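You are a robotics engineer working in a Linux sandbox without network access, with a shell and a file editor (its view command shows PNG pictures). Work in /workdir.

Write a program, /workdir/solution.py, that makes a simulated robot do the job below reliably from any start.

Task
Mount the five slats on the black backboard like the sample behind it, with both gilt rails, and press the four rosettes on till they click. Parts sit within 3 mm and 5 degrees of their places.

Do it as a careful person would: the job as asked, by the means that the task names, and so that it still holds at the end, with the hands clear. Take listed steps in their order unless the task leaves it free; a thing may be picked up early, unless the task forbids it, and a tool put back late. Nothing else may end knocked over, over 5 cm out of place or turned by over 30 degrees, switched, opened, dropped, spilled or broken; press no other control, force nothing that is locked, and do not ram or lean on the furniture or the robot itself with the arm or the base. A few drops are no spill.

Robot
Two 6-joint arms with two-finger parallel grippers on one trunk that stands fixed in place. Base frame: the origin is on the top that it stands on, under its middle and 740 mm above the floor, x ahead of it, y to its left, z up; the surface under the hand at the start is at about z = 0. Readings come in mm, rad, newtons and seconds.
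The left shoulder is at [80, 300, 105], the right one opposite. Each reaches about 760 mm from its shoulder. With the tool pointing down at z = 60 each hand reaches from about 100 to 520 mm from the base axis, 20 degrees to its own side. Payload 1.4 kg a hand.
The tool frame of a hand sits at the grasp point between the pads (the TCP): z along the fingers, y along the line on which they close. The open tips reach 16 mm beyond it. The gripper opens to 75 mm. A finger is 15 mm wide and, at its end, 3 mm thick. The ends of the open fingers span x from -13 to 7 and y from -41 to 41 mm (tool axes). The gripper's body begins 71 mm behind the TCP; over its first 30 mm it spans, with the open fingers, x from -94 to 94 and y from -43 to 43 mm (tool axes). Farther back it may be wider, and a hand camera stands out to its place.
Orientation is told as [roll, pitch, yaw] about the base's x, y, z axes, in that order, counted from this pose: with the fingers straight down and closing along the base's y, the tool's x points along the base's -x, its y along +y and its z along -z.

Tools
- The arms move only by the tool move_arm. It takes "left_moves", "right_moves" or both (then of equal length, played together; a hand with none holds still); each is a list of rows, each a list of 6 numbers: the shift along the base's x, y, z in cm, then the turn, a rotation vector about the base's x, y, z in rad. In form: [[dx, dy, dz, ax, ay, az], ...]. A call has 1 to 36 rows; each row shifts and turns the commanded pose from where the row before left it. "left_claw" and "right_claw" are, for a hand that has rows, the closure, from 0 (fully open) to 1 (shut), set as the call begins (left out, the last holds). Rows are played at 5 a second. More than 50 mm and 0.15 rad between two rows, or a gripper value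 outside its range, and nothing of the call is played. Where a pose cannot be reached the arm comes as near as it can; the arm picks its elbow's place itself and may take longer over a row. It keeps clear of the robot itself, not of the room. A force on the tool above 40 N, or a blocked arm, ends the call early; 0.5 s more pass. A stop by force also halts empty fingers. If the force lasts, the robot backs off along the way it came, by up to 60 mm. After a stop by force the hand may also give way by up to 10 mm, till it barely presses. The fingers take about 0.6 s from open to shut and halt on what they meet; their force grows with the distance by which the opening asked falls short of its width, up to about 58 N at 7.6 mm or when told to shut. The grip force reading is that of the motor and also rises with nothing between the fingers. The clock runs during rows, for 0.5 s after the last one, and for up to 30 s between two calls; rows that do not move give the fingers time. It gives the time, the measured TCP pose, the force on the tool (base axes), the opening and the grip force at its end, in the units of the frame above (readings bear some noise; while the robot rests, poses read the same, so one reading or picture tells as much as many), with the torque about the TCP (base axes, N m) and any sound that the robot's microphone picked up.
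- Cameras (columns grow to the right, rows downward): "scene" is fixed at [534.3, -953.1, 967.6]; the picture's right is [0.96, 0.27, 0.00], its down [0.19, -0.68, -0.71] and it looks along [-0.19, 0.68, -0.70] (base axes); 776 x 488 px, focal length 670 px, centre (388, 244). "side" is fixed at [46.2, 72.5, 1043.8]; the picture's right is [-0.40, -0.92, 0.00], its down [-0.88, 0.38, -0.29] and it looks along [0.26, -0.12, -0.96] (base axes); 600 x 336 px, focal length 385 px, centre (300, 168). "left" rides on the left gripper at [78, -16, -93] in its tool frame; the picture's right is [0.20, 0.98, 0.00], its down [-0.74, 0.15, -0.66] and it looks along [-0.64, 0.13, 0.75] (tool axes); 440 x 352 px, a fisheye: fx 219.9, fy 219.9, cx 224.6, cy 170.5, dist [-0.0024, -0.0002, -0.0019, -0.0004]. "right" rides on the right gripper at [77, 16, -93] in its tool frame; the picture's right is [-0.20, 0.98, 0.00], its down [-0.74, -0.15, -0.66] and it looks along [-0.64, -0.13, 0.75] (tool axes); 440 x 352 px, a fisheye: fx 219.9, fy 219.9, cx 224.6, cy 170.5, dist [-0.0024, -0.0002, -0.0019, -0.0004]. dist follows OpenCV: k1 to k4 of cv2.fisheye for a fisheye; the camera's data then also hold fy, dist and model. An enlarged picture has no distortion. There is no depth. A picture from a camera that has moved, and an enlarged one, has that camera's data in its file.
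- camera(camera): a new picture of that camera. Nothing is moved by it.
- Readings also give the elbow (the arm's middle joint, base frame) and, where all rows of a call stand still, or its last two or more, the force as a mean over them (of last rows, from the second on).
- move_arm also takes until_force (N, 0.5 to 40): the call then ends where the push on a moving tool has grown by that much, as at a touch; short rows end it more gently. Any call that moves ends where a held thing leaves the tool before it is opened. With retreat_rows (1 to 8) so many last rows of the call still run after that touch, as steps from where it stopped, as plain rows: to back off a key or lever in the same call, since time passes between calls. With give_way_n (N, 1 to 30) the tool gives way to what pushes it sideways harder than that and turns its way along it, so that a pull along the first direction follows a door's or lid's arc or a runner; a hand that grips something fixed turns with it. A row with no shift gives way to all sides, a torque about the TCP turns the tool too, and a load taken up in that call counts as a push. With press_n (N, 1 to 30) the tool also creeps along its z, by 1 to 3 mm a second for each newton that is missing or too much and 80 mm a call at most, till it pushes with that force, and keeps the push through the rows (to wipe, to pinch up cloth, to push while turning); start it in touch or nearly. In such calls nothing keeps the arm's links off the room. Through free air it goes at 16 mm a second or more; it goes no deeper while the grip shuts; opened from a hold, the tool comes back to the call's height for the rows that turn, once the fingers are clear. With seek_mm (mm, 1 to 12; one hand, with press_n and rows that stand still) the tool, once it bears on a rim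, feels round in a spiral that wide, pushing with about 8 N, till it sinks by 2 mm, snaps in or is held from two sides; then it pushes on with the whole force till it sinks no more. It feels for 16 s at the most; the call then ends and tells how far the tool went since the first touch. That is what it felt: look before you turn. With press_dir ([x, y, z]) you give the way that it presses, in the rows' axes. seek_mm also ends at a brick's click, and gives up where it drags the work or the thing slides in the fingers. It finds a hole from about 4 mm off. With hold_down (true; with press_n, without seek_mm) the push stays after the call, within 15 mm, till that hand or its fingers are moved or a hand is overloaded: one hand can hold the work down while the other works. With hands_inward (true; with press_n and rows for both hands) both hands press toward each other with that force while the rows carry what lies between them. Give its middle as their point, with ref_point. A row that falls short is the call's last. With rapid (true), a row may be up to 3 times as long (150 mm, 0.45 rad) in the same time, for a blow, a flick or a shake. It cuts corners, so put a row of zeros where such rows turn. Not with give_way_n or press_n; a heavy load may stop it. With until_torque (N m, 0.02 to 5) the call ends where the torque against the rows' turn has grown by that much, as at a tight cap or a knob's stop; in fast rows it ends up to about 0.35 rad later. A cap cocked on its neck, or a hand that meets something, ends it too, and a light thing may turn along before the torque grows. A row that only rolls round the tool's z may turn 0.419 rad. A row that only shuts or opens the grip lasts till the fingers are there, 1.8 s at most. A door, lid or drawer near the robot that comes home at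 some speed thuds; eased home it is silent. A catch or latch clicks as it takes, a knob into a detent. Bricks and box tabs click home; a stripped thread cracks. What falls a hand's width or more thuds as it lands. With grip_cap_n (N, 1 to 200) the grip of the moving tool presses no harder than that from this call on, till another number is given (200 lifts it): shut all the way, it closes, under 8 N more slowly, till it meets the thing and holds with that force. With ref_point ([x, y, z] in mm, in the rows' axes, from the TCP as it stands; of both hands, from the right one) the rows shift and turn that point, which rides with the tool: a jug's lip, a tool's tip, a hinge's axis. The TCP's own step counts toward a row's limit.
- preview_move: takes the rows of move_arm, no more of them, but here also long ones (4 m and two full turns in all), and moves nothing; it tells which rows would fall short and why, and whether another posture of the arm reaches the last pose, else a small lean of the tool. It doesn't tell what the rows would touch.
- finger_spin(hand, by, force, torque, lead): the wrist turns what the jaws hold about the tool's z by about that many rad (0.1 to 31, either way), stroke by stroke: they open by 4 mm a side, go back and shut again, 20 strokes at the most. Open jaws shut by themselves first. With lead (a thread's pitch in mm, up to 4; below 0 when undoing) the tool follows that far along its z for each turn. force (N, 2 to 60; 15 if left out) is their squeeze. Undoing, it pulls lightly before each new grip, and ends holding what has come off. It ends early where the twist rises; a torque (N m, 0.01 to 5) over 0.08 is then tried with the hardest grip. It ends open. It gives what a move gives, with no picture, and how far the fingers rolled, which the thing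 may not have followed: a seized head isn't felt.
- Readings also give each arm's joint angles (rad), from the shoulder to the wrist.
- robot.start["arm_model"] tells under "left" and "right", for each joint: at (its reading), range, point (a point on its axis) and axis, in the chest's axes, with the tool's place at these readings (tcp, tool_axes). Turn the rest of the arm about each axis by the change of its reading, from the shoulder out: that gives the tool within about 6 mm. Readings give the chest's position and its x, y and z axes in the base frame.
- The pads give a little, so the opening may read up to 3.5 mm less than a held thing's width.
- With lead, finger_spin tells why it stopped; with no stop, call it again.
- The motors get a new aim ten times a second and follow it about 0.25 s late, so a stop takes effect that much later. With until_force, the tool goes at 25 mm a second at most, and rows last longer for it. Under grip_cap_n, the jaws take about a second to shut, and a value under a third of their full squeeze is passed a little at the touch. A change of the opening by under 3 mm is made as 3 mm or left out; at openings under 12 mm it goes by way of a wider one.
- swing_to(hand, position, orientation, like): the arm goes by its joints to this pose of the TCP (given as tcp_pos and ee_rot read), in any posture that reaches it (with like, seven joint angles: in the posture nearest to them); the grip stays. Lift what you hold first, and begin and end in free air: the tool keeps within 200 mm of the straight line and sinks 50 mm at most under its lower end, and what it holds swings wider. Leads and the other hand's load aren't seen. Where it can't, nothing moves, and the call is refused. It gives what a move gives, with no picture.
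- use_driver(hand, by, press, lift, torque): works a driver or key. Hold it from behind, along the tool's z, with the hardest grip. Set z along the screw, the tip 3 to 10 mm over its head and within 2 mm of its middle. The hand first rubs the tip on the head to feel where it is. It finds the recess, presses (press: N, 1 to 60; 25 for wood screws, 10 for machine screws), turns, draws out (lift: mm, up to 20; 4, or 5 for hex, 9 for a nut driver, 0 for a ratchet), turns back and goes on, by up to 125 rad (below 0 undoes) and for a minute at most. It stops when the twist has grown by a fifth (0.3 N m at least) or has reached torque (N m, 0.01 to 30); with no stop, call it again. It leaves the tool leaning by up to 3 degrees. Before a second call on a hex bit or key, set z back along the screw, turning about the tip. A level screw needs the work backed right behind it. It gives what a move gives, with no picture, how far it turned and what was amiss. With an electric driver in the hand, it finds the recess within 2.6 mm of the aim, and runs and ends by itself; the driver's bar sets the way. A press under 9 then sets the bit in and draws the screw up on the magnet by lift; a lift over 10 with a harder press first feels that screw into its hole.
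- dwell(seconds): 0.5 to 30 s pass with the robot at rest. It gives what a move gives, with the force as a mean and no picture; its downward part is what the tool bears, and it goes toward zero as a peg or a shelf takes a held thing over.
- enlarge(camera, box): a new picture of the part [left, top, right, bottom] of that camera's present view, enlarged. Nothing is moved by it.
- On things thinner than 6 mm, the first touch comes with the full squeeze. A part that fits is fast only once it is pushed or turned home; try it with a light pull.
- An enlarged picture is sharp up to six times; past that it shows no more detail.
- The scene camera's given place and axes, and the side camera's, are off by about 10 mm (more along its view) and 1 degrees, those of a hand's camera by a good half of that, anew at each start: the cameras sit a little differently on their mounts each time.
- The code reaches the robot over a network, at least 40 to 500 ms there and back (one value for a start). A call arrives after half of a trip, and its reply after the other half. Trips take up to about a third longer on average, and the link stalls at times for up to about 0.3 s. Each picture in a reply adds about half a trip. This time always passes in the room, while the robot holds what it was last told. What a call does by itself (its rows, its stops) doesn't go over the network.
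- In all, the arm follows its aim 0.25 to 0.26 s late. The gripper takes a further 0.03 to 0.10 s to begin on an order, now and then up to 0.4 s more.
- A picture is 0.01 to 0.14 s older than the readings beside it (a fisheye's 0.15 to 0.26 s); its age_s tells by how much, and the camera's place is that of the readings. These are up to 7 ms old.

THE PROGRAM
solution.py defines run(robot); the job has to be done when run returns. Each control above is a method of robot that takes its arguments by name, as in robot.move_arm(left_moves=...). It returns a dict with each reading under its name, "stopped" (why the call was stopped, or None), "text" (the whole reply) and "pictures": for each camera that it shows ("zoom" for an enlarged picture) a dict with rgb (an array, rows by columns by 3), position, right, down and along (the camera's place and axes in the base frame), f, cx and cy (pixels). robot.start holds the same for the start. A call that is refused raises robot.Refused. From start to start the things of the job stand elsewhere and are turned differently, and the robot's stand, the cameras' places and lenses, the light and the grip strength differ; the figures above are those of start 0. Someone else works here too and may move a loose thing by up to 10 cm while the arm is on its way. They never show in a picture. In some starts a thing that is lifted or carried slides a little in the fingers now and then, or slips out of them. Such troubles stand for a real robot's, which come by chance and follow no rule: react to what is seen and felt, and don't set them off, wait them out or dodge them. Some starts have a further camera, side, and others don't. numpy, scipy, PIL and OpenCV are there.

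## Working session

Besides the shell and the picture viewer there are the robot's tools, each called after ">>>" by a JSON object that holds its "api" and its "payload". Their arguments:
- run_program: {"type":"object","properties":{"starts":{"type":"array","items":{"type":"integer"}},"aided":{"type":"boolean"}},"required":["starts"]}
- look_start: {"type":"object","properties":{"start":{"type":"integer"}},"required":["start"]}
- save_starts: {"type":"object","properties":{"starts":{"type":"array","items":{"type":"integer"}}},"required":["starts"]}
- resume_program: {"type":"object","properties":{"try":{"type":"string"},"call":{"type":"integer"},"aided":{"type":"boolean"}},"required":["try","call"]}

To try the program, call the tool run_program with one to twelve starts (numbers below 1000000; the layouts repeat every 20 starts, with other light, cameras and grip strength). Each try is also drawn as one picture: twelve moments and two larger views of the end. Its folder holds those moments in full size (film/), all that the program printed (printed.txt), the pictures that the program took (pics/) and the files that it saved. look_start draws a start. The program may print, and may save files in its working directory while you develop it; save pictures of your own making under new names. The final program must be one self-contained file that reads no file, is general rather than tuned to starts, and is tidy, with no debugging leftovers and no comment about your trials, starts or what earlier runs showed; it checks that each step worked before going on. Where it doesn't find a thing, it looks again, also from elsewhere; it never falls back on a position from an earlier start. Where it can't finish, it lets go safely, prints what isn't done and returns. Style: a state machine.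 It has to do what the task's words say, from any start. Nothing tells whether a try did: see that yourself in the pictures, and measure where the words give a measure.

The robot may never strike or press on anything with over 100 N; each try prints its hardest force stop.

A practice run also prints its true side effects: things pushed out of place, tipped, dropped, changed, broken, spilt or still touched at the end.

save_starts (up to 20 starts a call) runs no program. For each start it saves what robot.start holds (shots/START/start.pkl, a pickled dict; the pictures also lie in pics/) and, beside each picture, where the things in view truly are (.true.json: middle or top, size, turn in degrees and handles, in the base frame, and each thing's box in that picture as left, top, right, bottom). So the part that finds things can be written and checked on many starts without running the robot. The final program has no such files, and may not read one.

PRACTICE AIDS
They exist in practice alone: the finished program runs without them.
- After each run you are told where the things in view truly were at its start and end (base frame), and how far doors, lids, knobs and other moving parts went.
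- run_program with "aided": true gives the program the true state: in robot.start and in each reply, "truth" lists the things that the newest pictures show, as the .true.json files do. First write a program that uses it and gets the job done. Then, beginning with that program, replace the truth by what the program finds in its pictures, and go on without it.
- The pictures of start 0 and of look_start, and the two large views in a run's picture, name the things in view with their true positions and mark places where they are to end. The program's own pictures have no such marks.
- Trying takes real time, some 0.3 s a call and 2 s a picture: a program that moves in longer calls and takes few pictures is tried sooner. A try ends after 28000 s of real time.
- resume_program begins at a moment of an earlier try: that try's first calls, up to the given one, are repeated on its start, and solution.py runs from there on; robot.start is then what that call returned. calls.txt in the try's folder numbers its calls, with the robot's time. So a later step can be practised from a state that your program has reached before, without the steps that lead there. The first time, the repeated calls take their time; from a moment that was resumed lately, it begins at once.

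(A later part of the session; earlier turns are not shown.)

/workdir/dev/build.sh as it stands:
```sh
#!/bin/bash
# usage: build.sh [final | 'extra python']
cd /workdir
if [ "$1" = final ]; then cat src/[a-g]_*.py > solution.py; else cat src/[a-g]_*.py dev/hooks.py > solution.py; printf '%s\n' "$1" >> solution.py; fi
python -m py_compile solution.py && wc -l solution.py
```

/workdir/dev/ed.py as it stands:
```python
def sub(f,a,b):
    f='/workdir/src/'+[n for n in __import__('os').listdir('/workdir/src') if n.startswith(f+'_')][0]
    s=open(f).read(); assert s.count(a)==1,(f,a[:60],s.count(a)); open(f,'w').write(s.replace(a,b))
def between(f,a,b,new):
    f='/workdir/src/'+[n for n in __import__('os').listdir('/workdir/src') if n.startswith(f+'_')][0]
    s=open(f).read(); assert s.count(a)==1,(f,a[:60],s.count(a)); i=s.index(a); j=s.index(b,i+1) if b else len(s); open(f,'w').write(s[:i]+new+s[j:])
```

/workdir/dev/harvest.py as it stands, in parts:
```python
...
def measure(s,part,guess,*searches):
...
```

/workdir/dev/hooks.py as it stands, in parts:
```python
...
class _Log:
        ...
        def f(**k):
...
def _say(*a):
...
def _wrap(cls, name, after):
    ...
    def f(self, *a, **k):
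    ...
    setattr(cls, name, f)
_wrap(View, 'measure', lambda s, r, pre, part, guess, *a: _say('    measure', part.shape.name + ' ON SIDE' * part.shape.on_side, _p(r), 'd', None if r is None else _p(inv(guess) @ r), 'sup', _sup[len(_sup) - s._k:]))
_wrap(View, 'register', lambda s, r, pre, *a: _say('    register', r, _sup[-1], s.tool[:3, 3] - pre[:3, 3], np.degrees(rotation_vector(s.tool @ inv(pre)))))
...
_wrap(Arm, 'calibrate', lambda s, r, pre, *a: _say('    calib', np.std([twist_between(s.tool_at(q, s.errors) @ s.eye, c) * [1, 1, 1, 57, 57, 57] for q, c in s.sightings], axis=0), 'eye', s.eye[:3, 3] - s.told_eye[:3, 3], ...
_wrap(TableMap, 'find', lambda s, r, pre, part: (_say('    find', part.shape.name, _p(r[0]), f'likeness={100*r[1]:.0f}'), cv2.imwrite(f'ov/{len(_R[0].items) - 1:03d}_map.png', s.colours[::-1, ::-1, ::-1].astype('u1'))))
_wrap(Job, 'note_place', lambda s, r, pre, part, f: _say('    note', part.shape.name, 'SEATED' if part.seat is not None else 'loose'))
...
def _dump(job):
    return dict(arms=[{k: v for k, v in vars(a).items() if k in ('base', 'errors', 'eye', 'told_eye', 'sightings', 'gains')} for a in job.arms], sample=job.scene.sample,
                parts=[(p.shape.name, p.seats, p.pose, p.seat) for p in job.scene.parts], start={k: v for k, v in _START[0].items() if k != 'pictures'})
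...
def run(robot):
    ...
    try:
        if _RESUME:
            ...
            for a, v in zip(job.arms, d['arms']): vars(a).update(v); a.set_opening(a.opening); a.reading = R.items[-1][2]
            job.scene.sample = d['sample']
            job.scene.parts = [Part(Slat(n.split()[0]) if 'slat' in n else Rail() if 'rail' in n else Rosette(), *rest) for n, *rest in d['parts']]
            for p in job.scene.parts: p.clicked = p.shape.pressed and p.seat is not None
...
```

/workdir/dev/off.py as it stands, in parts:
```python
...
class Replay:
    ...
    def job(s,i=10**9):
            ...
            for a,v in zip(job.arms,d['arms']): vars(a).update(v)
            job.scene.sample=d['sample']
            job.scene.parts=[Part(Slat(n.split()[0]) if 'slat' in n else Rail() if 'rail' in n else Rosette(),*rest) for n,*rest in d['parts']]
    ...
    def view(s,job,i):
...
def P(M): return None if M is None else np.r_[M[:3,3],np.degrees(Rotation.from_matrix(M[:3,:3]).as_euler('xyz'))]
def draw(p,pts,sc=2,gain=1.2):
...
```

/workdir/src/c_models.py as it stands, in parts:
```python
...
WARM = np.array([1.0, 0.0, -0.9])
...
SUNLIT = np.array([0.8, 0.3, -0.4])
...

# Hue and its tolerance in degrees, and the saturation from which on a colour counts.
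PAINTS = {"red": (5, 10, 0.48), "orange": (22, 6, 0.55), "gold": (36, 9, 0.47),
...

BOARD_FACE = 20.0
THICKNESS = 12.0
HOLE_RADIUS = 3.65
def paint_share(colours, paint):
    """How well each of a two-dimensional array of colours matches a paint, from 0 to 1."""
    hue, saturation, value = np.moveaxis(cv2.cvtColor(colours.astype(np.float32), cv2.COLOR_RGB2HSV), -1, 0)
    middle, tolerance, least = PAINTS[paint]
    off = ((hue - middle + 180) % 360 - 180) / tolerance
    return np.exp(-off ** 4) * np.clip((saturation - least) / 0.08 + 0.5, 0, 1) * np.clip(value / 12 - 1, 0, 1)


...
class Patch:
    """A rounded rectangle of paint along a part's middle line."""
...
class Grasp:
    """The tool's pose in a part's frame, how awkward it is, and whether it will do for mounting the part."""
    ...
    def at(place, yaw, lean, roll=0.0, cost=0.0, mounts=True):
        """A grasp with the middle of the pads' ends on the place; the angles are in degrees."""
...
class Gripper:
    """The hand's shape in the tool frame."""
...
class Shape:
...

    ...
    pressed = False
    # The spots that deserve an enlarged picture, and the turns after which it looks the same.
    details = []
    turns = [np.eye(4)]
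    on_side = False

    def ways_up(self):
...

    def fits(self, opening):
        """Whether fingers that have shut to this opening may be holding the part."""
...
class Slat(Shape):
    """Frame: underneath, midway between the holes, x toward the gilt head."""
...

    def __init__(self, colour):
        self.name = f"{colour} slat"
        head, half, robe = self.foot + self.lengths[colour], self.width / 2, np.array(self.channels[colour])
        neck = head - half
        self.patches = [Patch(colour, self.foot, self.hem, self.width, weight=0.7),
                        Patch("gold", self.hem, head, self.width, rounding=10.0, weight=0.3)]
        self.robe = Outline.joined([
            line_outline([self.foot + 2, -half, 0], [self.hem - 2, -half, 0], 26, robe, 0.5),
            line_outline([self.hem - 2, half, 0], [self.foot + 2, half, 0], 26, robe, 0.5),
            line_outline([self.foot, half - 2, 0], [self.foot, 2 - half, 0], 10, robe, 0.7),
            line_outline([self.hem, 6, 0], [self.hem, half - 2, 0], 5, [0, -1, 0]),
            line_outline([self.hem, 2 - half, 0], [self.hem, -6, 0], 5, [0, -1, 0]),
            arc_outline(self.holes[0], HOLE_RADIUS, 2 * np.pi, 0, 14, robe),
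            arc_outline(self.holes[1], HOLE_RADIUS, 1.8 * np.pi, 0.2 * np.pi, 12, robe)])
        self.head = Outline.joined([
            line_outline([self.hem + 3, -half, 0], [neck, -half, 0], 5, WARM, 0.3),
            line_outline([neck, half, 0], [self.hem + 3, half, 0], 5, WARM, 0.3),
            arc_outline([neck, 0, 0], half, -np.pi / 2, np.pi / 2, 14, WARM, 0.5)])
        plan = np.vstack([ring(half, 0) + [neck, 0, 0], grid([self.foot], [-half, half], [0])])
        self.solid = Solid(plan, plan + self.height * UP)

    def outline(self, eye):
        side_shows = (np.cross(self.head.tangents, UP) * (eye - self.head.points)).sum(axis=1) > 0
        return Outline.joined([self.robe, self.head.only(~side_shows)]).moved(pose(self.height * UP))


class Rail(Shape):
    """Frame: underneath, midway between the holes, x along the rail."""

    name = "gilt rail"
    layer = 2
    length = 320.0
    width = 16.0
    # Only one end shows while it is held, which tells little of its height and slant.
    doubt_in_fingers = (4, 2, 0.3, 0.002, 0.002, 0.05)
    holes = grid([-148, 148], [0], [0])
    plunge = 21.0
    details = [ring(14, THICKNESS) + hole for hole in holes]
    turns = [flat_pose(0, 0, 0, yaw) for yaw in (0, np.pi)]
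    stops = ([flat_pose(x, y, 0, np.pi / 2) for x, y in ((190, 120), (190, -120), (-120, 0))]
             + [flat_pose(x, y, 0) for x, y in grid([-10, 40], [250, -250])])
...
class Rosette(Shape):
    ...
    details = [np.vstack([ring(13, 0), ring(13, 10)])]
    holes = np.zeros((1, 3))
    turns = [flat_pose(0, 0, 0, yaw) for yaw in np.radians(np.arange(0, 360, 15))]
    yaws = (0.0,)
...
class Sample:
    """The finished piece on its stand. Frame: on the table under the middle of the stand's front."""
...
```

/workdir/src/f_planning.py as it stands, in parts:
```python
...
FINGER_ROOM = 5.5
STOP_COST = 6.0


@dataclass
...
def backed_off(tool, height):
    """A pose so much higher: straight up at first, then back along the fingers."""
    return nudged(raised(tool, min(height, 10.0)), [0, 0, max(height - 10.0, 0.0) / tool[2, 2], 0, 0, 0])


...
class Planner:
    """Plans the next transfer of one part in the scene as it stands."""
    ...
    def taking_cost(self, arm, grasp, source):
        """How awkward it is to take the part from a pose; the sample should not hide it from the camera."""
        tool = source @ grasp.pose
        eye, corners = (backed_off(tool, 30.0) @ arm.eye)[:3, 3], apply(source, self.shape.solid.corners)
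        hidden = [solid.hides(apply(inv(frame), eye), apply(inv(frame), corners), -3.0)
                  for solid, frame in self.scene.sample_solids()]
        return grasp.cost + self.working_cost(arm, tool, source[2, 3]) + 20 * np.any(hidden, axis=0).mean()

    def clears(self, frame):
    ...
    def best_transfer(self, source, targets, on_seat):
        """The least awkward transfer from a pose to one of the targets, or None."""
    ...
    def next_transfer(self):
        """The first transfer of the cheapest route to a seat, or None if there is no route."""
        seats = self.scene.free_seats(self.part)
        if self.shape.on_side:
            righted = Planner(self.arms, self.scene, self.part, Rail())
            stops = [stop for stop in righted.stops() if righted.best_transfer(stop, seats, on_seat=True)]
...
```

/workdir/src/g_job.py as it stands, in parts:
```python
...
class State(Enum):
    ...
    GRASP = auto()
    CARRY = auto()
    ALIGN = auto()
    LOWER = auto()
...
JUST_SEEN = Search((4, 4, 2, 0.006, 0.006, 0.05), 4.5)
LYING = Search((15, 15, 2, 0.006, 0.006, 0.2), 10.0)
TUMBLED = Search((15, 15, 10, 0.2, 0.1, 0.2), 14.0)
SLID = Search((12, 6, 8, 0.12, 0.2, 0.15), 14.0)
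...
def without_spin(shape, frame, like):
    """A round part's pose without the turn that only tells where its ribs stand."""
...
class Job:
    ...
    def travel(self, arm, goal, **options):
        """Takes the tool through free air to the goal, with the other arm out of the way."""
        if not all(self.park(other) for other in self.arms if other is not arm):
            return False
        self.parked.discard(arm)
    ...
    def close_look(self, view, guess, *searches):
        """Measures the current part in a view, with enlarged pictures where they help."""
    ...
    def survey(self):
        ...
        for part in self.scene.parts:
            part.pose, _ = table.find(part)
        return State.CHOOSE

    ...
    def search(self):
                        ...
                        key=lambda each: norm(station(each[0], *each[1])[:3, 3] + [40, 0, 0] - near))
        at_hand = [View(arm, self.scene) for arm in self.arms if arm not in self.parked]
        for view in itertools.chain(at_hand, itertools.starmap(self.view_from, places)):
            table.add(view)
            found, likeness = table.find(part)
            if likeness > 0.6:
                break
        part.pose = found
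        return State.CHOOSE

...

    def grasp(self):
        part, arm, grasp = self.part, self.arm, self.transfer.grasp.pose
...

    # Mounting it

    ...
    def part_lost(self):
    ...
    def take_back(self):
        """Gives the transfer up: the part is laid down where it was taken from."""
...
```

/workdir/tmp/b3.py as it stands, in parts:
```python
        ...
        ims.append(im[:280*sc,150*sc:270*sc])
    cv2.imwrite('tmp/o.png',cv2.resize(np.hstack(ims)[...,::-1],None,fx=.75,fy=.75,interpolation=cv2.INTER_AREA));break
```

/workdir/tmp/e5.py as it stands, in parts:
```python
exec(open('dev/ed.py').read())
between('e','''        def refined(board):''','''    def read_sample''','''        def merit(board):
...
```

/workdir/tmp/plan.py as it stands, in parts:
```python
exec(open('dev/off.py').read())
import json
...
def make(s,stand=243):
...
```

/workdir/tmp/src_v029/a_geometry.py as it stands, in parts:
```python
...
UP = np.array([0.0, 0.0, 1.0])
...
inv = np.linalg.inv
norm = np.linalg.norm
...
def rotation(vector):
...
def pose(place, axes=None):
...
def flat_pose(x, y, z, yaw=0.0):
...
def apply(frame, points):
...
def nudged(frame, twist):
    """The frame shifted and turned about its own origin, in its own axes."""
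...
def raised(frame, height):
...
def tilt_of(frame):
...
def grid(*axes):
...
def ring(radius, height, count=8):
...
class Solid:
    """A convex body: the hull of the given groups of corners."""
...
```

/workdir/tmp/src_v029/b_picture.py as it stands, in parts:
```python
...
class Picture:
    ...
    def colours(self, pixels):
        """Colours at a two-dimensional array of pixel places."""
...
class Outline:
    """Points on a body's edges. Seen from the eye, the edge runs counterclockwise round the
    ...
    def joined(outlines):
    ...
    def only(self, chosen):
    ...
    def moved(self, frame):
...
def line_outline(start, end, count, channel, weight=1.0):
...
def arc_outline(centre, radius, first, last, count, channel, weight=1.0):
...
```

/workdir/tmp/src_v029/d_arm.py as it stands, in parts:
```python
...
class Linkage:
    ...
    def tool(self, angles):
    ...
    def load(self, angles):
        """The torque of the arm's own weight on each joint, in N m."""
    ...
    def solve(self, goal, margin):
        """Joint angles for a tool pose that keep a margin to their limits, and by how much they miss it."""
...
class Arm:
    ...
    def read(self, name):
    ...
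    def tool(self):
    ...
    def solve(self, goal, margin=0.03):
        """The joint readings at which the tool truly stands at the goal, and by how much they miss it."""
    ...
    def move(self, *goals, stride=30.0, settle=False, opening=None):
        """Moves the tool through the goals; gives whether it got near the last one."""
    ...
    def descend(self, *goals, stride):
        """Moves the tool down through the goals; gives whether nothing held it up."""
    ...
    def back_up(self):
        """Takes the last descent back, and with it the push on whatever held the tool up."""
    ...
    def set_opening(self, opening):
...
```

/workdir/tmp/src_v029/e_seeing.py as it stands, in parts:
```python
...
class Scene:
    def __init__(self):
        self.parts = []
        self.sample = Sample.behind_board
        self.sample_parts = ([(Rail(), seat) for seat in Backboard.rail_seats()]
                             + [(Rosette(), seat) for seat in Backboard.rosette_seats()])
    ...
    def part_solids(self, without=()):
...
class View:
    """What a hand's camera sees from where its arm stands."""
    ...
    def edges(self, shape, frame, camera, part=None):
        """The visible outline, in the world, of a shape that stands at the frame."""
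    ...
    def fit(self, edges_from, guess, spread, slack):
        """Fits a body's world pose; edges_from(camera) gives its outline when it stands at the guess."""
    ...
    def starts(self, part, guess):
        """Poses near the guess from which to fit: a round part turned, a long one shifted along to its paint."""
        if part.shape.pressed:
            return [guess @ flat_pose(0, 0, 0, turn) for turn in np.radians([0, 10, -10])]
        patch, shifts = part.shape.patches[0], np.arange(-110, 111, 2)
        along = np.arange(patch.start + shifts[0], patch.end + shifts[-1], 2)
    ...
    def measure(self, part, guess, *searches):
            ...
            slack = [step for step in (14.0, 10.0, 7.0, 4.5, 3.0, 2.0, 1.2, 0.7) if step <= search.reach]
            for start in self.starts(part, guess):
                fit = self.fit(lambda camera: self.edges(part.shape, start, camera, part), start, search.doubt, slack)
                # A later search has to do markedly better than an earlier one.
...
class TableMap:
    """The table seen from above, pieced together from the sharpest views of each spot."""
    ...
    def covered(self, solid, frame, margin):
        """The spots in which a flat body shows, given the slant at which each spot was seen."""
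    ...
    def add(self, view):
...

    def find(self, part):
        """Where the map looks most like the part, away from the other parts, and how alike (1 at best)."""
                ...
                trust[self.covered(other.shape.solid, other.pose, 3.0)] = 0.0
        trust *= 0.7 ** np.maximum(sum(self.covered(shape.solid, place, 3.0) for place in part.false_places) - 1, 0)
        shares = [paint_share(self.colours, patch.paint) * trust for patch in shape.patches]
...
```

```bash
cd /workdir && rm -rf tmp/src_v030 && cp -r src tmp/src_v030 && python - <<'E'
exec(open('dev/ed.py').read())
# paints
between('c', '# Hue and its tolerance', 'BOARD_FACE = 20.0', '''# Hue and its tolerance in degrees, and the saturation and brightness from which on a colour counts.
PAINTS = {"red": (5, 10, 0.48, 12), "orange": (22, 6, 0.55, 12), "gold": (36, 9, 0.47, 12),
          "green": (120, 35, 0.25, 12), "blue": (216, 20, 0.3, 12), "purple": (288, 40, 0.19, 12),
          "bare": (39, 8, 0.2, 60)}

''')
sub('c', '''    middle, tolerance, least = PAINTS[paint]
    off = ((hue - middle + 180) % 360 - 180) / tolerance
    return np.exp(-off ** 4) * np.clip((saturation - least) / 0.08 + 0.5, 0, 1) * np.clip(value / 12 - 1, 0, 1)
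''', '''    middle, tolerance, palest, darkest = PAINTS[paint]
    off = ((hue - middle + 180) % 360 - 180) / tolerance
    return np.exp(-off ** 4) * np.clip((saturation - palest) / 0.08 + 0.5, 0, 1) * np.clip(value / darkest - 1, 0, 1)
''')
sub('c', '''    # The spots that deserve an enlarged picture, and the turns after which it looks the same.
    details = []
    turns = [np.eye(4)]
    on_side = False
''', '''    # The spots that deserve an enlarged picture, and the turns that a measurement has to tell apart.
    details = []
    lookalikes = [np.eye(4)]
    # The turns with which it may be brought to a target.
    turns = [np.eye(4)]
    on_side = False
    face_down = False
''')
between('c', '''    def __init__(self, colour):
        self.name = f"{colour} slat"''', '''class Rail(Shape):''', '''    def __init__(self, colour):
        self.colour, self.name = colour, f"{colour} slat"
        self.tip, half = self.foot + self.lengths[colour], self.width / 2
        neck = self.tip - half
        self.patches = [Patch(colour, self.foot, self.hem, self.width, weight=0.7),
                        Patch("gold", self.hem, self.tip, self.width, rounding=10.0, weight=0.3)]
        self.robe = Outline.joined([
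            self.body(self.channels[colour]),
            line_outline([self.hem, 6, 0], [self.hem, half - 2, 0], 5, [0, -1, 0]),
            line_outline([self.hem, 2 - half, 0], [self.hem, -6, 0], 5, [0, -1, 0])])
        self.head = Outline.joined([
            line_outline([self.hem + 3, -half, 0], [neck, -half, 0], 5, WARM, 0.3),
            line_outline([neck, half, 0], [self.hem + 3, half, 0], 5, WARM, 0.3),
            arc_outline([neck, 0, 0], half, -np.pi / 2, np.pi / 2, 14, WARM, 0.5)])
        plan = np.vstack([ring(half, 0) + [neck, 0, 0], grid([self.foot], [-half, half], [0])])
        self.solid = Solid(plan, plan + self.height * UP)

    def ways_up(self):
        return [self, FaceDownSlat(self.colour)]

    def mounts_from(self, frame):
        """One that is taken on edge from the other hand is laid down first, since there is no way back."""
        return tilt_of(frame) < 1.0

    def body(self, channel):
        """The outline of the sides up to the head, the foot and the holes."""
        half = self.width / 2
        return Outline.joined([
            line_outline([self.foot + 2, -half, 0], [self.hem - 2, -half, 0], 26, channel, 0.5),
            line_outline([self.hem - 2, half, 0], [self.foot + 2, half, 0], 26, channel, 0.5),
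            line_outline([self.foot, half - 2, 0], [self.foot, 2 - half, 0], 10, channel, 0.7),
            arc_outline(self.holes[0], HOLE_RADIUS, 2 * np.pi, 0, 14, channel),
            arc_outline(self.holes[1], HOLE_RADIUS, 1.8 * np.pi, 0.2 * np.pi, 12, channel)])

    def outline(self, eye):
        side_shows = (np.cross(self.head.tangents, UP) * (eye - self.head.points)).sum(axis=1) > 0
        return Outline.joined([self.robe, self.head.only(~side_shows)]).moved(pose(self.height * UP))


class FaceDownSlat(Slat):
    """A slat with its bare back up. One hand holds it out on edge, and the other takes it from the front."""

    face_down = True
    flip = pose(THICKNESS * UP, rotation([np.pi, 0, 0]))
    grasps = [Grasp.at([x, 0, 7.5], yaw, lean, cost=abs(x - 75) / 30, mounts=False)
              for x, yaw, lean in grid([75, 95, -50], [0, 180], [0, 10, 20, -10])]

    def __init__(self, colour):
        super().__init__(colour)
        self.patches = [Patch("bare", self.foot, self.tip, self.width, rounding=10.0)]
        self.robe = self.body(SUNLIT)
        self.lookalikes = [np.eye(4), flat_pose(self.foot + self.tip, 0, 0, np.pi)]
        middle = np.array([self.foot + self.tip, 0, self.height]) / 2
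        self.turns = [flat_pose(0, 0, 0, yaw) @ pose(0, rotation([roll, 0, 0])) @ pose(-middle)
                      for yaw, roll in np.radians(grid([0, 180], [90, -90]))]

    def ways_up(self):
        return [self, Slat(self.colour)]


''')
sub('c', '''    holes = np.zeros((1, 3))
    turns = [''', '''    lookalikes = [flat_pose(0, 0, 0, yaw) for yaw in np.radians([0, 10, -10])]
    holes = np.zeros((1, 3))
    turns = [''')
# seeing
sub('e', '''        """Poses near the guess from which to fit: a round part turned, a long one shifted along to its paint."""
        if part.shape.pressed:
            return [guess @ flat_pose(0, 0, 0, turn) for turn in np.radians([0, 10, -10])]
''', '''        """Poses from which to fit: the guess, and for a long part also the guess shifted along to its paint."""
        if part.shape.pressed:
            return [guess]
''')
sub('e', '''            for start in self.starts(part, guess):
''', '''            for start in [each @ turn for each in self.starts(part, guess) for turn in part.shape.lookalikes]:
''')
sub('e', '''        self.sample = Sample.behind_board
        self.sample_parts''', '''        self.other_wood = None
        self.sample = Sample.behind_board
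        self.sample_parts''')
between('e', '''    def find(self, part):''', '''        trust *= 0.7''', '''    def clear_of_parts(self, but=None):
        taken = [self.covered(shape, frame, 3.0) for shape, frame in self.scene.part_solids(without=(but,))]
        return ~np.any(taken + [self.sharpness < 0], axis=0)

    def other_wood(self):
        """The spots round bare wood that is no part of the job."""
        spots = (paint_share(self.colours, "bare") > 0.3) & self.clear_of_parts()
        return cv2.dilate(spots.astype(np.uint8), np.ones((7, 7))) > 0

    def find(self, part, shape):
        """Where the map looks most like the part in that shape, away from other things, and how alike (1 at best)."""
        trust = 1.0 * self.clear_of_parts(but=part)
        if shape.face_down:
            trust[self.scene.other_wood] = 0.0
''')
sub('e', '''        taken = [self.covered(shape, frame, 3.0) for shape, frame in self.scene.part_solids(without=(but,))]
        return ~np.any(taken + [self.sharpness < 0], axis=0)
''', '''        clear = np.ones(self.sharpness.shape, bool)
        for solid, frame in self.scene.part_solids(without=(but,)):
            clear &= ~self.covered(solid, frame, 3.0)
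        return clear
''')
# planning
sub('f', '''STOP_COST = 6.0
''', '''STOP_COST = 6.0
HANDS_APART = 55.0
''')
sub('f', '''        tool = source @ grasp.pose
        eye, corners = (backed_off(tool, 30.0) @ arm.eye)[:3, 3], apply(source, self.shape.solid.corners)
''', '''        tool = source @ grasp.pose
        if any(other.held and (other is arm or norm((other.tool - tool)[:3, 3]) < HANDS_APART) for other in self.arms):
            return np.inf
        eye = (source @ backed_off(grasp.pose, 30.0) @ arm.eye)[:3, 3]
        corners = apply(source, self.shape.solid.corners)
''')
sub('f', '''        if self.shape.on_side:
            righted''', '''        if self.shape.face_down:
            x, y, _ = np.mean([apply(arm.base, arm.linkage.points[0]) for arm in self.arms], axis=0)
            return self.best_transfer(self.start, [pose([x + MEETING_AHEAD, y, MEETING_HEIGHT])], on_seat=False)
        if self.shape.on_side:
            righted''')
sub('f', '''HANDS_APART = 55.0
''', '''# Where a slat passes from hand to hand, counted from between the arms' feet, and how near the hands come.
MEETING_AHEAD = 250.0
MEETING_HEIGHT = 160.0
HANDS_APART = 55.0
''')
sub('f', '''    return nudged(raised(tool, min(height, 10.0)), [0, 0, max(height - 10.0, 0.0) / tool[2, 2], 0, 0, 0])
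''', '''    back = (height - 10.0) / tool[2, 2] if height > 10.0 else 0.0
    return raised(tool, min(height, 10.0)) @ pose(back * UP)
''')
# job
sub('g', '''    CARRY = auto()
''', '''    OFFER = auto()
    TAKE_OVER = auto()
    CARRY = auto()
''')
sub('g', '''for other in self.arms if other is not arm):
            return False''', '''for other in self.arms if other is not arm and not other.held):
            return False''')
sub('g', '''            part.pose, _ = table.find(part)
''', '''            part.pose, _ = table.find(part, part.shape)
        self.scene.other_wood = table.other_wood()
''')
sub('g', '''        at_hand = [View(arm, self.scene) for arm in self.arms if arm not in self.parked]
''', '''        at_hand = [View(arm, self.scene) for arm in self.arms if arm not in self.parked]
''')
sub('g', '''            found, likeness = table.find(part)
            if likeness > 0.6:
                break
        part.pose = found
''', '''            finds = [(shape, *table.find(part, shape)) for shape in part.shape.ways_up()]
            shape, found, likeness = max(finds, key=lambda find: find[2])
            if likeness > 0.6:
                break
        part.shape, part.pose = shape, found
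''')
between('g', '''    def grasp(self):''', '''    # Mounting it''', '''    def steer_round(self, arm, grasp):
        """Steers the open fingers round the part; gives whether they got there."""
        part = self.part
        goals = [part.pose @ raised(grasp.pose, 10.0), part.pose @ grasp.pose]
        for _ in range(3):
            if not arm.descend(*goals, stride=8.0):
                return False
            found = self.close_look(View(arm, self.scene), part.pose, JUST_SEEN, LYING)
            if found is None:
                return False
            part.pose = without_spin(part.shape, found, part.pose)
            goals = [part.pose @ grasp.pose]
            if (np.abs(goals[0] - arm.tool)[:3, 3] < [1.8, 1.8, 2.5]).all():
                break
        return True

    def take_hold(self, arm, grasp):
        """Shuts the fingers on the part, or else withdraws them; gives whether they hold it."""
        part = self.part
        if self.steer_round(arm, grasp):
            arm.grip = inv(arm.tool) @ part.pose
            arm.grip[1, 3] -= apply(arm.grip, UP * part.shape.height / 2)[1]
            arm.set_opening(0.0)
            if part.shape.fits(arm.opening):
                arm.held, part.clicked, self.failed_offsets = part, False, []
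                return True
            part.shape = next((shape for shape in part.shape.ways_up() if shape.fits(arm.opening)), part.shape)
            arm.set_opening(part.shape.width + 2 * FINGER_ROOM)
        arm.back_up()
        part.failed_grasps[grasp] += 1
        return False

    def grasp(self):
        if not self.take_hold(self.arm, self.transfer.grasp):
            return State.CHOOSE
        self.transfer.source = self.part.pose
        return State.OFFER if self.part.shape.face_down else State.CARRY

    # Turning a face-down slat over

    def offer(self):
        """Holds the slat out on edge, with its face toward the other hand."""
        arm = self.arm
        arrived = self.travel(arm, self.transfer.target @ inv(arm.grip), settle=True)
        if arm.empty:
            return self.part_lost()
        return State.TAKE_OVER if arrived else self.take_back()

    def take_over(self):
        """The other hand takes the slat from the front, to lay it down face up."""
        part, giver, face_down = self.part, self.arm, self.part.shape
        part.shape, part.pose = Slat(face_down.colour), giver.tool @ giver.grip @ face_down.flip
        transfer, found = Planner(self.arms, self.scene, part).next_transfer(), None
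        if transfer and self.travel(transfer.arm, part.pose @ backed_off(transfer.grasp.pose, 40.0),
                                    settle=True, opening=Gripper.full_opening):
            found = View(transfer.arm, self.scene).measure(part, part.pose, SLID, TUMBLED)
        if found is not None:
            part.pose = found
            if self.take_hold(transfer.arm, transfer.grasp):
                giver.set_opening(Gripper.full_opening)
                giver.held = None
                giver.move(giver.tool @ pose(-50.0 * UP), stride=15.0)
                self.transfer = replace(transfer, source=transfer.target)
                return State.CARRY
        part.shape = face_down
        return self.take_back()

''')
s=open('dev/hooks.py').read()
s=s.replace("_wrap(TableMap, 'find', lambda s, r, pre, part: (_say('    find', part.shape.name,", "_wrap(TableMap, 'find', lambda s, r, pre, part, shape: (_say('    find', shape.name + ' FACE DOWN' * shape.face_down,")
s=s.replace("part.shape.name + ' ON SIDE' * part.shape.on_side,", "part.shape.name + ' ON SIDE' * part.shape.on_side + ' FACE DOWN' * part.shape.face_down,")
s=s.replace("sample=job.scene.sample,", "sample=job.scene.sample, wood=job.scene.other_wood,")
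s=s.replace("job.scene.sample = d['sample']\n", "job.scene.sample = d['sample']; job.scene.other_wood = d['wood']\n")
open('dev/hooks.py','w').write(s)
s=open('dev/off.py').read()
s=s.replace("job.scene.sample=d['sample']", "job.scene.sample=d['sample'];job.scene.other_wood=d.get('wood')")
open('dev/off.py','w').write(s)
E
awk 'length>120 {print FILENAME": "FNR": "length}' src/*.py; dev/build.sh ""; cat tmp/plan.py | head -40; grep -n "board\|sample\|find" runs/030_start1378/trace.txt | head -34 | cut -c1-100
```

```text
2043 solution.py
exec(open('dev/off.py').read())
import json
def layout(s):
    T={}
    for f in glob.glob(f'shots/{s}/pics/*.true.json'):
        for t in json.load(open(f))['things']: T[(t['name'],tuple(t['centre']))]=t
    return list(T.values())
def make(s,stand=243):
    st=pickle.load(open(f'shots/{s}/start.pkl','rb'));job=Job(types.SimpleNamespace(start=st));T=layout(s)
    g=lambda n:[t['centre'] for t in T if n in t['name']]
    y=(g('blue slat')[0][1]+g('purple slat')[0][1])/2
    b=([t for t in T if 'backboard' in t['name']]+[dict(centre=[279 if min(c[0] for c in g('rail'))<460 else 329,min([-62,-12,37,88],key=lambda v:abs(v-y-4))],yaw=-90)])[0]
    W=flat_pose(*b['centre'][:2],0,np.radians(b['yaw']+90))@pose([-33.5,0,0])
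    for a in job.arms: a.base=inv(W)
    job.scene.sample=pose([stand,0,0])
    rng=np.random.default_rng(s);order=list(rng.permutation(list(Slat.lengths)))
    def fr(t,dx=0): return inv(W)@flat_pose(*t['centre'][:2],0,np.radians(t['yaw']+90))@pose([dx,0,0])
    slats=[]
    for c,seat in zip(order,Backboard.slat_seats()):
        t=[t for t in T if c+' slat' in t['name']][0];slats.append(Part(Slat(c),[seat],fr(t,72.5-Slat.lengths[c]/2)))
    job.scene.parts=sorted(slats,key=lambda p:-abs(p.seats[0][1,3]))+[Part(Rail(),Backboard.rail_seats(),fr(t)@flat_pose(0,0,0,np.pi/2)) for t in T if 'rail' in t['name']]+[Part(Rosette(),Backboard.rosette_seats(),pose(fr(t)[:3,3])) for t in T if 'rosette' in t['name']]
    return job,b,[t['name'] for t in T]
if __name__=='__main__':
  for s in map(int,sys.argv[1:]):
    job,b,names=make(s);out=[];t0=time.time()
    for p in job.scene.parts:
        for k in range(4):
            t=Planner(job.arms,job.scene,p).next_transfer()
            if t is None: out.append(f'{p.shape.name[:4]} NONE at {P(p.pose)[:2].round()}');p.pose=None;break
            a=np.degrees(tool_angles(p.pose@t.grasp.pose))
            out.append(f'{p.shape.name[:4]}{"" if t.seat is not None else "~"} {t.arm.hand[0]}{t.cost:.0f}'+(f'[{p.pose[0,3]:.0f},{p.pose[1,3]:.0f} y{a[0]:.0f} l{a[1]:.0f} r{a[2]:.0f}]' if t.cost>8 else ''))
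            p.pose=t.target
            if t.seat is not None: p.seat=t.seat;break
    print(s,b['centre'][:2],b['yaw'],'; '.join(out),f'{time.time()-t0:.0f}s',flush=True)
8:[6 13s]     board True [-299.66  -91.41    0.13] [ 0.21 -1.54 -0.36]
14:[8 21s]     board True [ 0.1  -0.99  2.58] [ 0.01 -0.43  0.22]
20:[10 29s]     board True [-0.36 -0.71  0.91] [-0.14 -0.11 -0.18]
26:[12 37s]     board True [-1.56  1.1  -1.84] [0.57 0.19 0.03]
32:[14 45s]     board True [ 0.52  0.83 -0.4 ] [-0.39 -0.13  0.03]
38:[16 53s]     board True [0.46 1.3  0.01] [ 0.05 -0.2   0.35]
44:[18 61s]     board True [ 0.71 -0.53  1.46] [ 0.1  -0.11  0.12]
50:[20 70s]     board True [ 0.56  0.43 -0.67] [-0.47  0.25 -0.04]
55:[22 77s]     sample ['red', 'blue', 'purple', 'green', 'orange'] [242.03   0.82   0.     0.     0
65:[35 110s]     board True [-293.15  -91.95   -5.88] [ 0.84  0.75 -2.96]
71:[37 117s]     board True [-0.86  2.67  0.62] [ 0.12 -0.09  0.27]
77:[39 124s]     board True [-0.25  0.99 -1.23] [-0.23  0.47 -0.07]
83:[41 133s]     board True [-1.56 -0.76 -0.58] [-0.01 -0.01  0.47]
89:[43 141s]     board True [ 0.88 -1.56 -0.04] [-0.26 -0.25 -0.06]
95:[45 149s]     board True [ 0.52  0.07 -0.43] [-0.05 -0.08  0.02]
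101:[47 156s]     board True [-0.42 -0.14 -0.91] [-0.22 -0.02 -0.26]
107:[49 166s]     board True [-0.15 -0.99  1.04] [ 0.26 -0.46 -0.18]
116:[59 191s]     find red slat [ -21. -318.    0.    0.    0.   12.] likeness=85
117:[59 191s]     find orange slat [-66. 309.   0.   0.   0. -12.] likeness=91
118:[59 191s]     find blue slat [-54. 222.   0.   0.   0.  -6.] likeness=84
119:[59 191s]     find green slat [-30. 390.   0.   0.   0.  -6.] likeness=77
120:[59 191s]     find purple slat [ -39. -225.    0.    0.    0.   -6.] likeness=84
121:[59 191s]     find gilt rail [ 193.88 -210.76    0.      0.      0.     84.  ] likeness=96
122:[59 191s]     find gilt rail [194.1 158.5   0.    0.    0.   90. ] likeness=82
123:[59 191s]     find rosette [ 271.13 -281.82    0.      0.      0.      0.  ] likeness=100
124:[59 191s]     find rosette [ 137.27 -223.27    0.      0.      0.      0.  ] likeness=100
125:[59 191s]     find rosette [289.82 278.93   0.     0.     0.     0.  ] likeness=98
126:[59 191s]     find rosette [308.35 210.99   0.     0.     0.     0.  ] likeness=93
281:[120 384s]     find blue slat None likeness=25
283:[122 390s]     find blue slat None likeness=25
285:[124 396s]     find blue slat None likeness=25
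287:[126 403s]     find blue slat None likeness=25
289:[128 407s]     find blue slat None likeness=25
291:[130 413s]     find blue slat None likeness=25
```

```bash
cd /workdir && export OMP_NUM_THREADS=1 OPENBLAS_NUM_THREADS=1 && python - <<'E'
exec(open('dev/ed.py').read())
sub('f','''        if any(other.held and (other is arm or norm((other.tool - tool)[:3, 3]) < HANDS_APART) for other in self.arms):
''','''        if any(giver.held and norm((giver.tool - tool)[:3, 3]) < HANDS_APART for giver in self.arms):
''')
E
cat > tmp/fd1.py <<'E'
exec(open('dev/off.py').read())
R=Replay('030_1378');job=R.job(59)
cams=[i for i,(n,k,r) in enumerate(R.L) if n=='camera']
table=TableMap(job.scene)
for i in cams:
    if 23<i<33 or 50<i<59: table.add(R.view(job,i))
wood=table.other_wood();print([i for i in cams if i<60])
job=R.job(120);job.scene.other_wood=wood
part=[p for p in job.scene.parts if p.shape.name=='blue slat'][0];part.pose=None
table=TableMap(job.scene);ims=[]
for i in (120,122,124,126,128):
    v=R.view(job,i);table.add(v)
    for sh in part.shape.ways_up():
        t=time.time();f,l=table.find(part,sh);print(i,sh.face_down,P(f),round(l,2),round(time.time()-t,1))
part.shape=sh
for i in (120,122,126,128):
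    v=R.view(job,i)
    for g in (f,f@sh.lookalikes[1]):
        m=v.measure(part,g,LYING,TUMBLED);print(i,P(m))
        for turn in sh.lookalikes:
            s=g@turn;fit=v.fit(lambda c:v.edges(sh,s,c,part),s,LYING.doubt,(10,7,4.5,3,2,1.2,.7));print('    ',P(fit.pose),round(fit.support,2),fit.count)
    if m is not None: ims.append(draw(v.pictures[0],apply(inv(v.camera),v.edges(sh,m,v.camera,part).points),1.5))
mp=table.colours.copy();mp[wood]=(0,0,255)
cv2.imwrite('tmp/o.png',np.vstack([np.hstack(ims[:2]),cv2.resize(mp[::-1,::-1].astype('u1'),(1320,800))[200:]])[...,::-1])
E
python tmp/fd1.py
```

```text
[5, 6, 8, 10, 12, 14, 16, 18, 20, 22, 24, 27, 29, 31, 34, 35, 37, 39, 41, 43, 45, 47, 49, 51, 54, 56, 58]
120 False None 0.25 0.5
120 True [-42. 225.   0.   0.   0.   0.] 0.93 0.3
122 False None 0.25 0.5
122 True [-42. 225.   0.   0.   0.   0.] 0.93 0.3
124 False None 0.25 0.5
124 True [-42. 225.   0.   0.   0.   0.] 0.93 0.3
126 False None 0.25 0.5
126 True [-42. 225.   0.   0.   0.   0.] 0.93 0.3
128 False None 0.25 0.5
128 True [-42. 225.   0.   0.   0.   0.] 0.93 0.3
120 [-41.4  222.48   1.31   0.1   -0.02   1.13]
     [-41.4  222.48   1.31   0.1   -0.02   1.13] 0.9 94
     [  10.15  223.44    1.36   -0.08   -0.01 -179.  ] 0.62 63
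120 [-41.4  222.48   1.31   0.1   -0.02   1.13]
     [  10.15  223.44    1.36   -0.08   -0.01 -179.  ] 0.62 63
     [-41.4  222.48   1.31   0.1   -0.02   1.13] 0.9 94
122 [-42.8  221.37   1.8    0.09  -0.05   1.28]
     [-42.8  221.37   1.8    0.09  -0.05   1.28] 0.85 89
     [   5.08  222.75    1.39   -0.07    0.03 -179.07] 0.65 64
122 [-42.8  221.37   1.8    0.09  -0.05   1.28]
     [   5.08  222.75    1.39   -0.07    0.03 -179.07] 0.65 64
     [-42.8  221.37   1.8    0.09  -0.05   1.28] 0.85 89
126 [-43.8  226.81   0.87  -0.02   0.01   1.08]
     [-43.8  226.81   0.87  -0.02   0.01   1.08] 0.88 58
     [   1.18  227.29    0.07    0.     -0.   -178.81] 0.63 22
126 [-43.8  226.81   0.87  -0.02   0.01   1.08]
     [   1.18  227.29    0.07    0.     -0.   -178.81] 0.63 22
     [-43.8  226.81   0.87  -0.02   0.01   1.08] 0.88 58
128 [-41.78 224.55   0.29  -0.01   0.04   1.  ]
     [-41.78 224.55   0.29  -0.01   0.04   1.  ] 0.91 49
     [   8.99  225.6     0.76    0.02   -0.01 -178.94] 0.61 52
128 [-41.78 224.55   0.29  -0.01   0.04   1.  ]
     [   8.99  225.6     0.76    0.02   -0.01 -178.94] 0.61 52
     [-41.78 224.55   0.29  -0.01   0.04   1.  ] 0.91 49
```

```bash
cd /workdir && export OMP_NUM_THREADS=1 OPENBLAS_NUM_THREADS=1 && cat > tmp/fd2.py <<'E'
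exec(open('tmp/plan.py').read().split("if __name__")[0])
def set_tool(a,t):
    q,miss=a.solve(t);r=dict(a.reading);full=np.array(r[a.hand+'_joint angles'],float);full[a.linkage.moving]=q;r[a.hand+'_joint angles']=full;a.reading=r;return q
for s in map(int,sys.argv[1:]):
  out=[];t0=time.time()
  for k in range(5):
   for rev in (0,1):
    job,b,names=make(s)
    for p in job.scene.parts[:k]: p.pose=p.seat=p.seats[0]
    p=job.scene.parts[k];p.shape=FaceDownSlat(p.shape.colour);p.pose=p.pose@p.shape.lookalikes[rev]
    t=Planner(job.arms,job.scene,p).next_transfer()
    if t is None: out.append(f'{k}{"r"*rev} NONE-A');continue
    q=set_tool(t.arm,t.target@t.grasp.pose);t.arm.held=p
    p.pose=t.target@p.shape.flip;p.shape=Slat(p.shape.colour)
    o=f'{k}{"r"*rev} {t.arm.hand[0]}{t.cost:.0f}x{t.grasp.pose[0,3]:.0f}';giver=t.arm
    for n in range(4):
        t=Planner(job.arms,job.scene,p).next_transfer();giver.held=None
        if t is None: o+=' NONE';break
        o+=f'>{t.arm.hand[0]}{t.cost:.0f}'+(f'({t.target[0,3]:.0f},{t.target[1,3]:.0f})' if t.seat is None else '');p.pose=t.target
        if t.seat is not None: break
    out.append(o)
  print(s,b['centre'][:2],'; '.join(out),f'{time.time()-t0:.0f}s',flush=True)
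E
nproc; ls shots | tr '\n' ' '; for s in 0 1 2 3 16 17; do timeout 550 python tmp/fd2.py $s > tmp/fd2_$s.txt 2>&1 & done; wait; cat tmp/fd2_*.txt
```

```text
1
0 1 10 11 12 13 14 15 16 17 18 19 2 3 4 5 6 7 8 9 0 [329, -12] 0 r2x92>l2(0,81)>l2; 0r r5x76>l2(-128,-40)>r2; 1 l1x72>r5(0,-81)>r2; 1r l2x76>r5(0,-81)>r2; 2 l1x72>r6(0,27)>l3; 2r l2x76>r6(0,27)>l3; 3 r2x92>l3(0,-27)>r3; 3r r3x76>l2(-128,-40)>r3; 4 l1x72>r5(-128,40)>r3; 4r l5x-47>r5(-128,40)>l4 95s
1 [279, 37] 0 l1x72>r2(0,-81)>l2; 0r l3x74>r2(0,-81)>l2; 1 l1x72>r2(0,-81)>r2; 1r l2x76>r2(0,-81)>r2; 2 r1x72>l2(0,27)>l3; 2r r2x76>l2(0,27)>l3; 3 r1x72>l2(0,-27)>r3; 3r r2x76>l2(-128,-40)>r3; 4 l1x72>r2(-128,40)>r3; 4r l5x-47>r2(-128,40)>l3 93s
16 [279, 37] 0 r1x72>l2(0,81)>l2; 0r r5x-47>l4(0,81)>l2; 1 r1x72>l2(0,27)>r2; 1r r2x76>l2(-128,-40)>r2; 2 l1x72>r2(0,-27)>l3; 2r l2x76>r2(0,-27)>l3; 3 l1x72>r2(0,-27)>r3; 3r l5x-47>r2(-128,40)>l3; 4 l1x72>r2(-128,40)>r3; 4r l2x76>r2(-128,40)>r3 95s
17 [279.0, -62.0] 0 l1x72>r2(0,-81)>r2; 0r l2x76>r2(0,-81)>r2; 1 l1x72>r3(0,-81)>r2; 1r l5x-47>r7(0,-81)>r2; 2 r1x72>l2(-128,40)>l3; 2r r4x96>l2(-128,40)>l3; 3 l4x72>r3(0,-27)>r3; 3r r4x94>l3(0,-27)>r3; 4 r1x72>l2(-128,40)>l5; 4r r5x76>l2(-128,40)>r3 99s
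2 [279, 37] 0 r1x72>l2(0,81)>l2; 0r r2x76>l3(0,81)>l2; 1 l1x72>r2(0,-81)>r2; 1r l4x74>r2(0,-81)>r2; 2 l1x72>r2(0,-27)>l3; 2r l2x76>r2(0,-27)>l3; 3 r1x72>l2(0,-27)>r3; 3r r2x76>l2(0,-27)>r3; 4 l1x72>r2(-128,40)>r3; 4r l2x76>r2(-128,40)>r3 94s
3 [329, -12] 0 l1x72>r5(0,-81)>l2; 0r l4x74>r5(0,-81)>l2; 1 r2x92>l2(0,27)>r2; 1r r4x74>l2(0,27)>r2; 2 r2x92>l2(0,27)>l3; 2r r5x76>l2(-128,-40)>r5; 3 l2x76>r5(0,-27)>r3; 3r l1x72>r5(0,-27)>r3; 4 l1x72>r5(-128,40)>r3; 4r l2x76>r5(-128,40)>r3 94s
```

```bash
cd /workdir && export OMP_NUM_THREADS=1 OPENBLAS_NUM_THREADS=1 && python - <<'E'
exec(open('tmp/fd1.py').read().split("job=R.job(120)")[0])
d=pickle.load(open(R.dir+'/job_154_choose.pkl','rb'));d['wood']=wood
pickle.dump(d,open(R.dir+'/resume_154.pkl','wb'))
E
sed -n 153,156p runs/030_start1378/calls.txt
dev/build.sh "_RESUME='/workdir/runs/030_start1378/resume_154.pkl'
def _STOP(job,name,nxt): return name=='release' and job.part.seat is not None"
```

```text
[5, 6, 8, 10, 12, 14, 16, 18, 20, 22, 24, 27, 29, 31, 34, 35, 37, 39, 41, 43, 45, 47, 49, 51, 54, 56, 58]
153 488.5 s move_arm
154 488.9 s camera
155 490.2 s camera
156 493.5 s move_arm
2044 solution.py
```

>>> {"api": "resume_program", "payload": {"try": "030_start1378", "call": 154}}

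```text
start 1378: the program ran to its end; ended at 666 s after 55 calls; force stops 0; side effects: none; picture: runs/031_start1378/film.png
truly, at the start (base frame, mm): small red slat middle [298.0, -224.0, 6.0], turned -78.0 degrees; small blue slat middle [270.0, 303.0, 6.0], turned -97.0 degrees; small purple slat middle [292.0, -137.0, 6.0], turned -96.0 degrees; small green slat middle [294.0, 472.0, 6.0], turned -92.0 degrees; small orange slat middle [252.0, 391.0, 6.0], turned -101.0 degrees; gilt rail middle [492.0, 246.0, 6.0], turned -88.0 degrees; gilt rail middle [491.0, -120.0, 6.0], turned -95.0 degrees; red rosette middle [610.0, 300.0, 9.0], turned 108.0 degrees; red rosette middle [589.0, 368.0, 9.0], turned 119.0 degrees; red rosette middle [436.0, -134.0, 9.0], turned 92.0 degrees; red rosette middle [570.0, -191.0, 9.0], turned 51.0 degrees; medium butterfly key middle [369.0, -327.0, 11.0], turned -86.0 degrees; brass thumb nut middle [464.0, -328.0, 8.0], turned 90.0 degrees; brass thumb nut middle [464.0, -391.0, 8.0], turned 90.0 degrees; pale batten middle [314.0, -393.0, 9.0], turned -89.0 degrees; large butterfly key middle [264.0, -327.0, 11.0], turned -95.0 degrees
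truly, at the end (base frame, mm): small red slat middle [317.0, 196.0, 26.0], turned -90.0 degrees; small blue slat middle [323.0, 143.0, 26.0], turned -90.0 degrees; small purple slat middle [292.0, -137.0, 6.0], turned -96.0 degrees; small green slat middle [294.0, 472.0, 6.0], turned -92.0 degrees; small orange slat middle [316.0, -20.0, 26.0], turned -90.0 degrees; gilt rail middle [492.0, 246.0, 6.0], turned -88.0 degrees; gilt rail middle [491.0, -120.0, 6.0], turned -95.0 degrees; red rosette middle [610.0, 300.0, 9.0], turned 108.0 degrees; red rosette middle [589.0, 368.0, 9.0], turned 119.0 degrees; red rosette middle [436.0, -134.0, 9.0], turned 92.0 degrees; red rosette middle [570.0, -191.0, 9.0], turned 51.0 degrees; black backboard middle [329.0, 88.0, 29.0], turned -90.0 degrees; large butterfly key middle [264.0, -327.0, 11.0], turned -95.0 degrees; medium butterfly key middle [369.0, -327.0, 11.0], turned -86.0 degrees; pale batten middle [314.0, -393.0, 9.0], turned -89.0 degrees; brass thumb nut middle [464.0, -328.0, 8.0], turned 90.0 degrees
```

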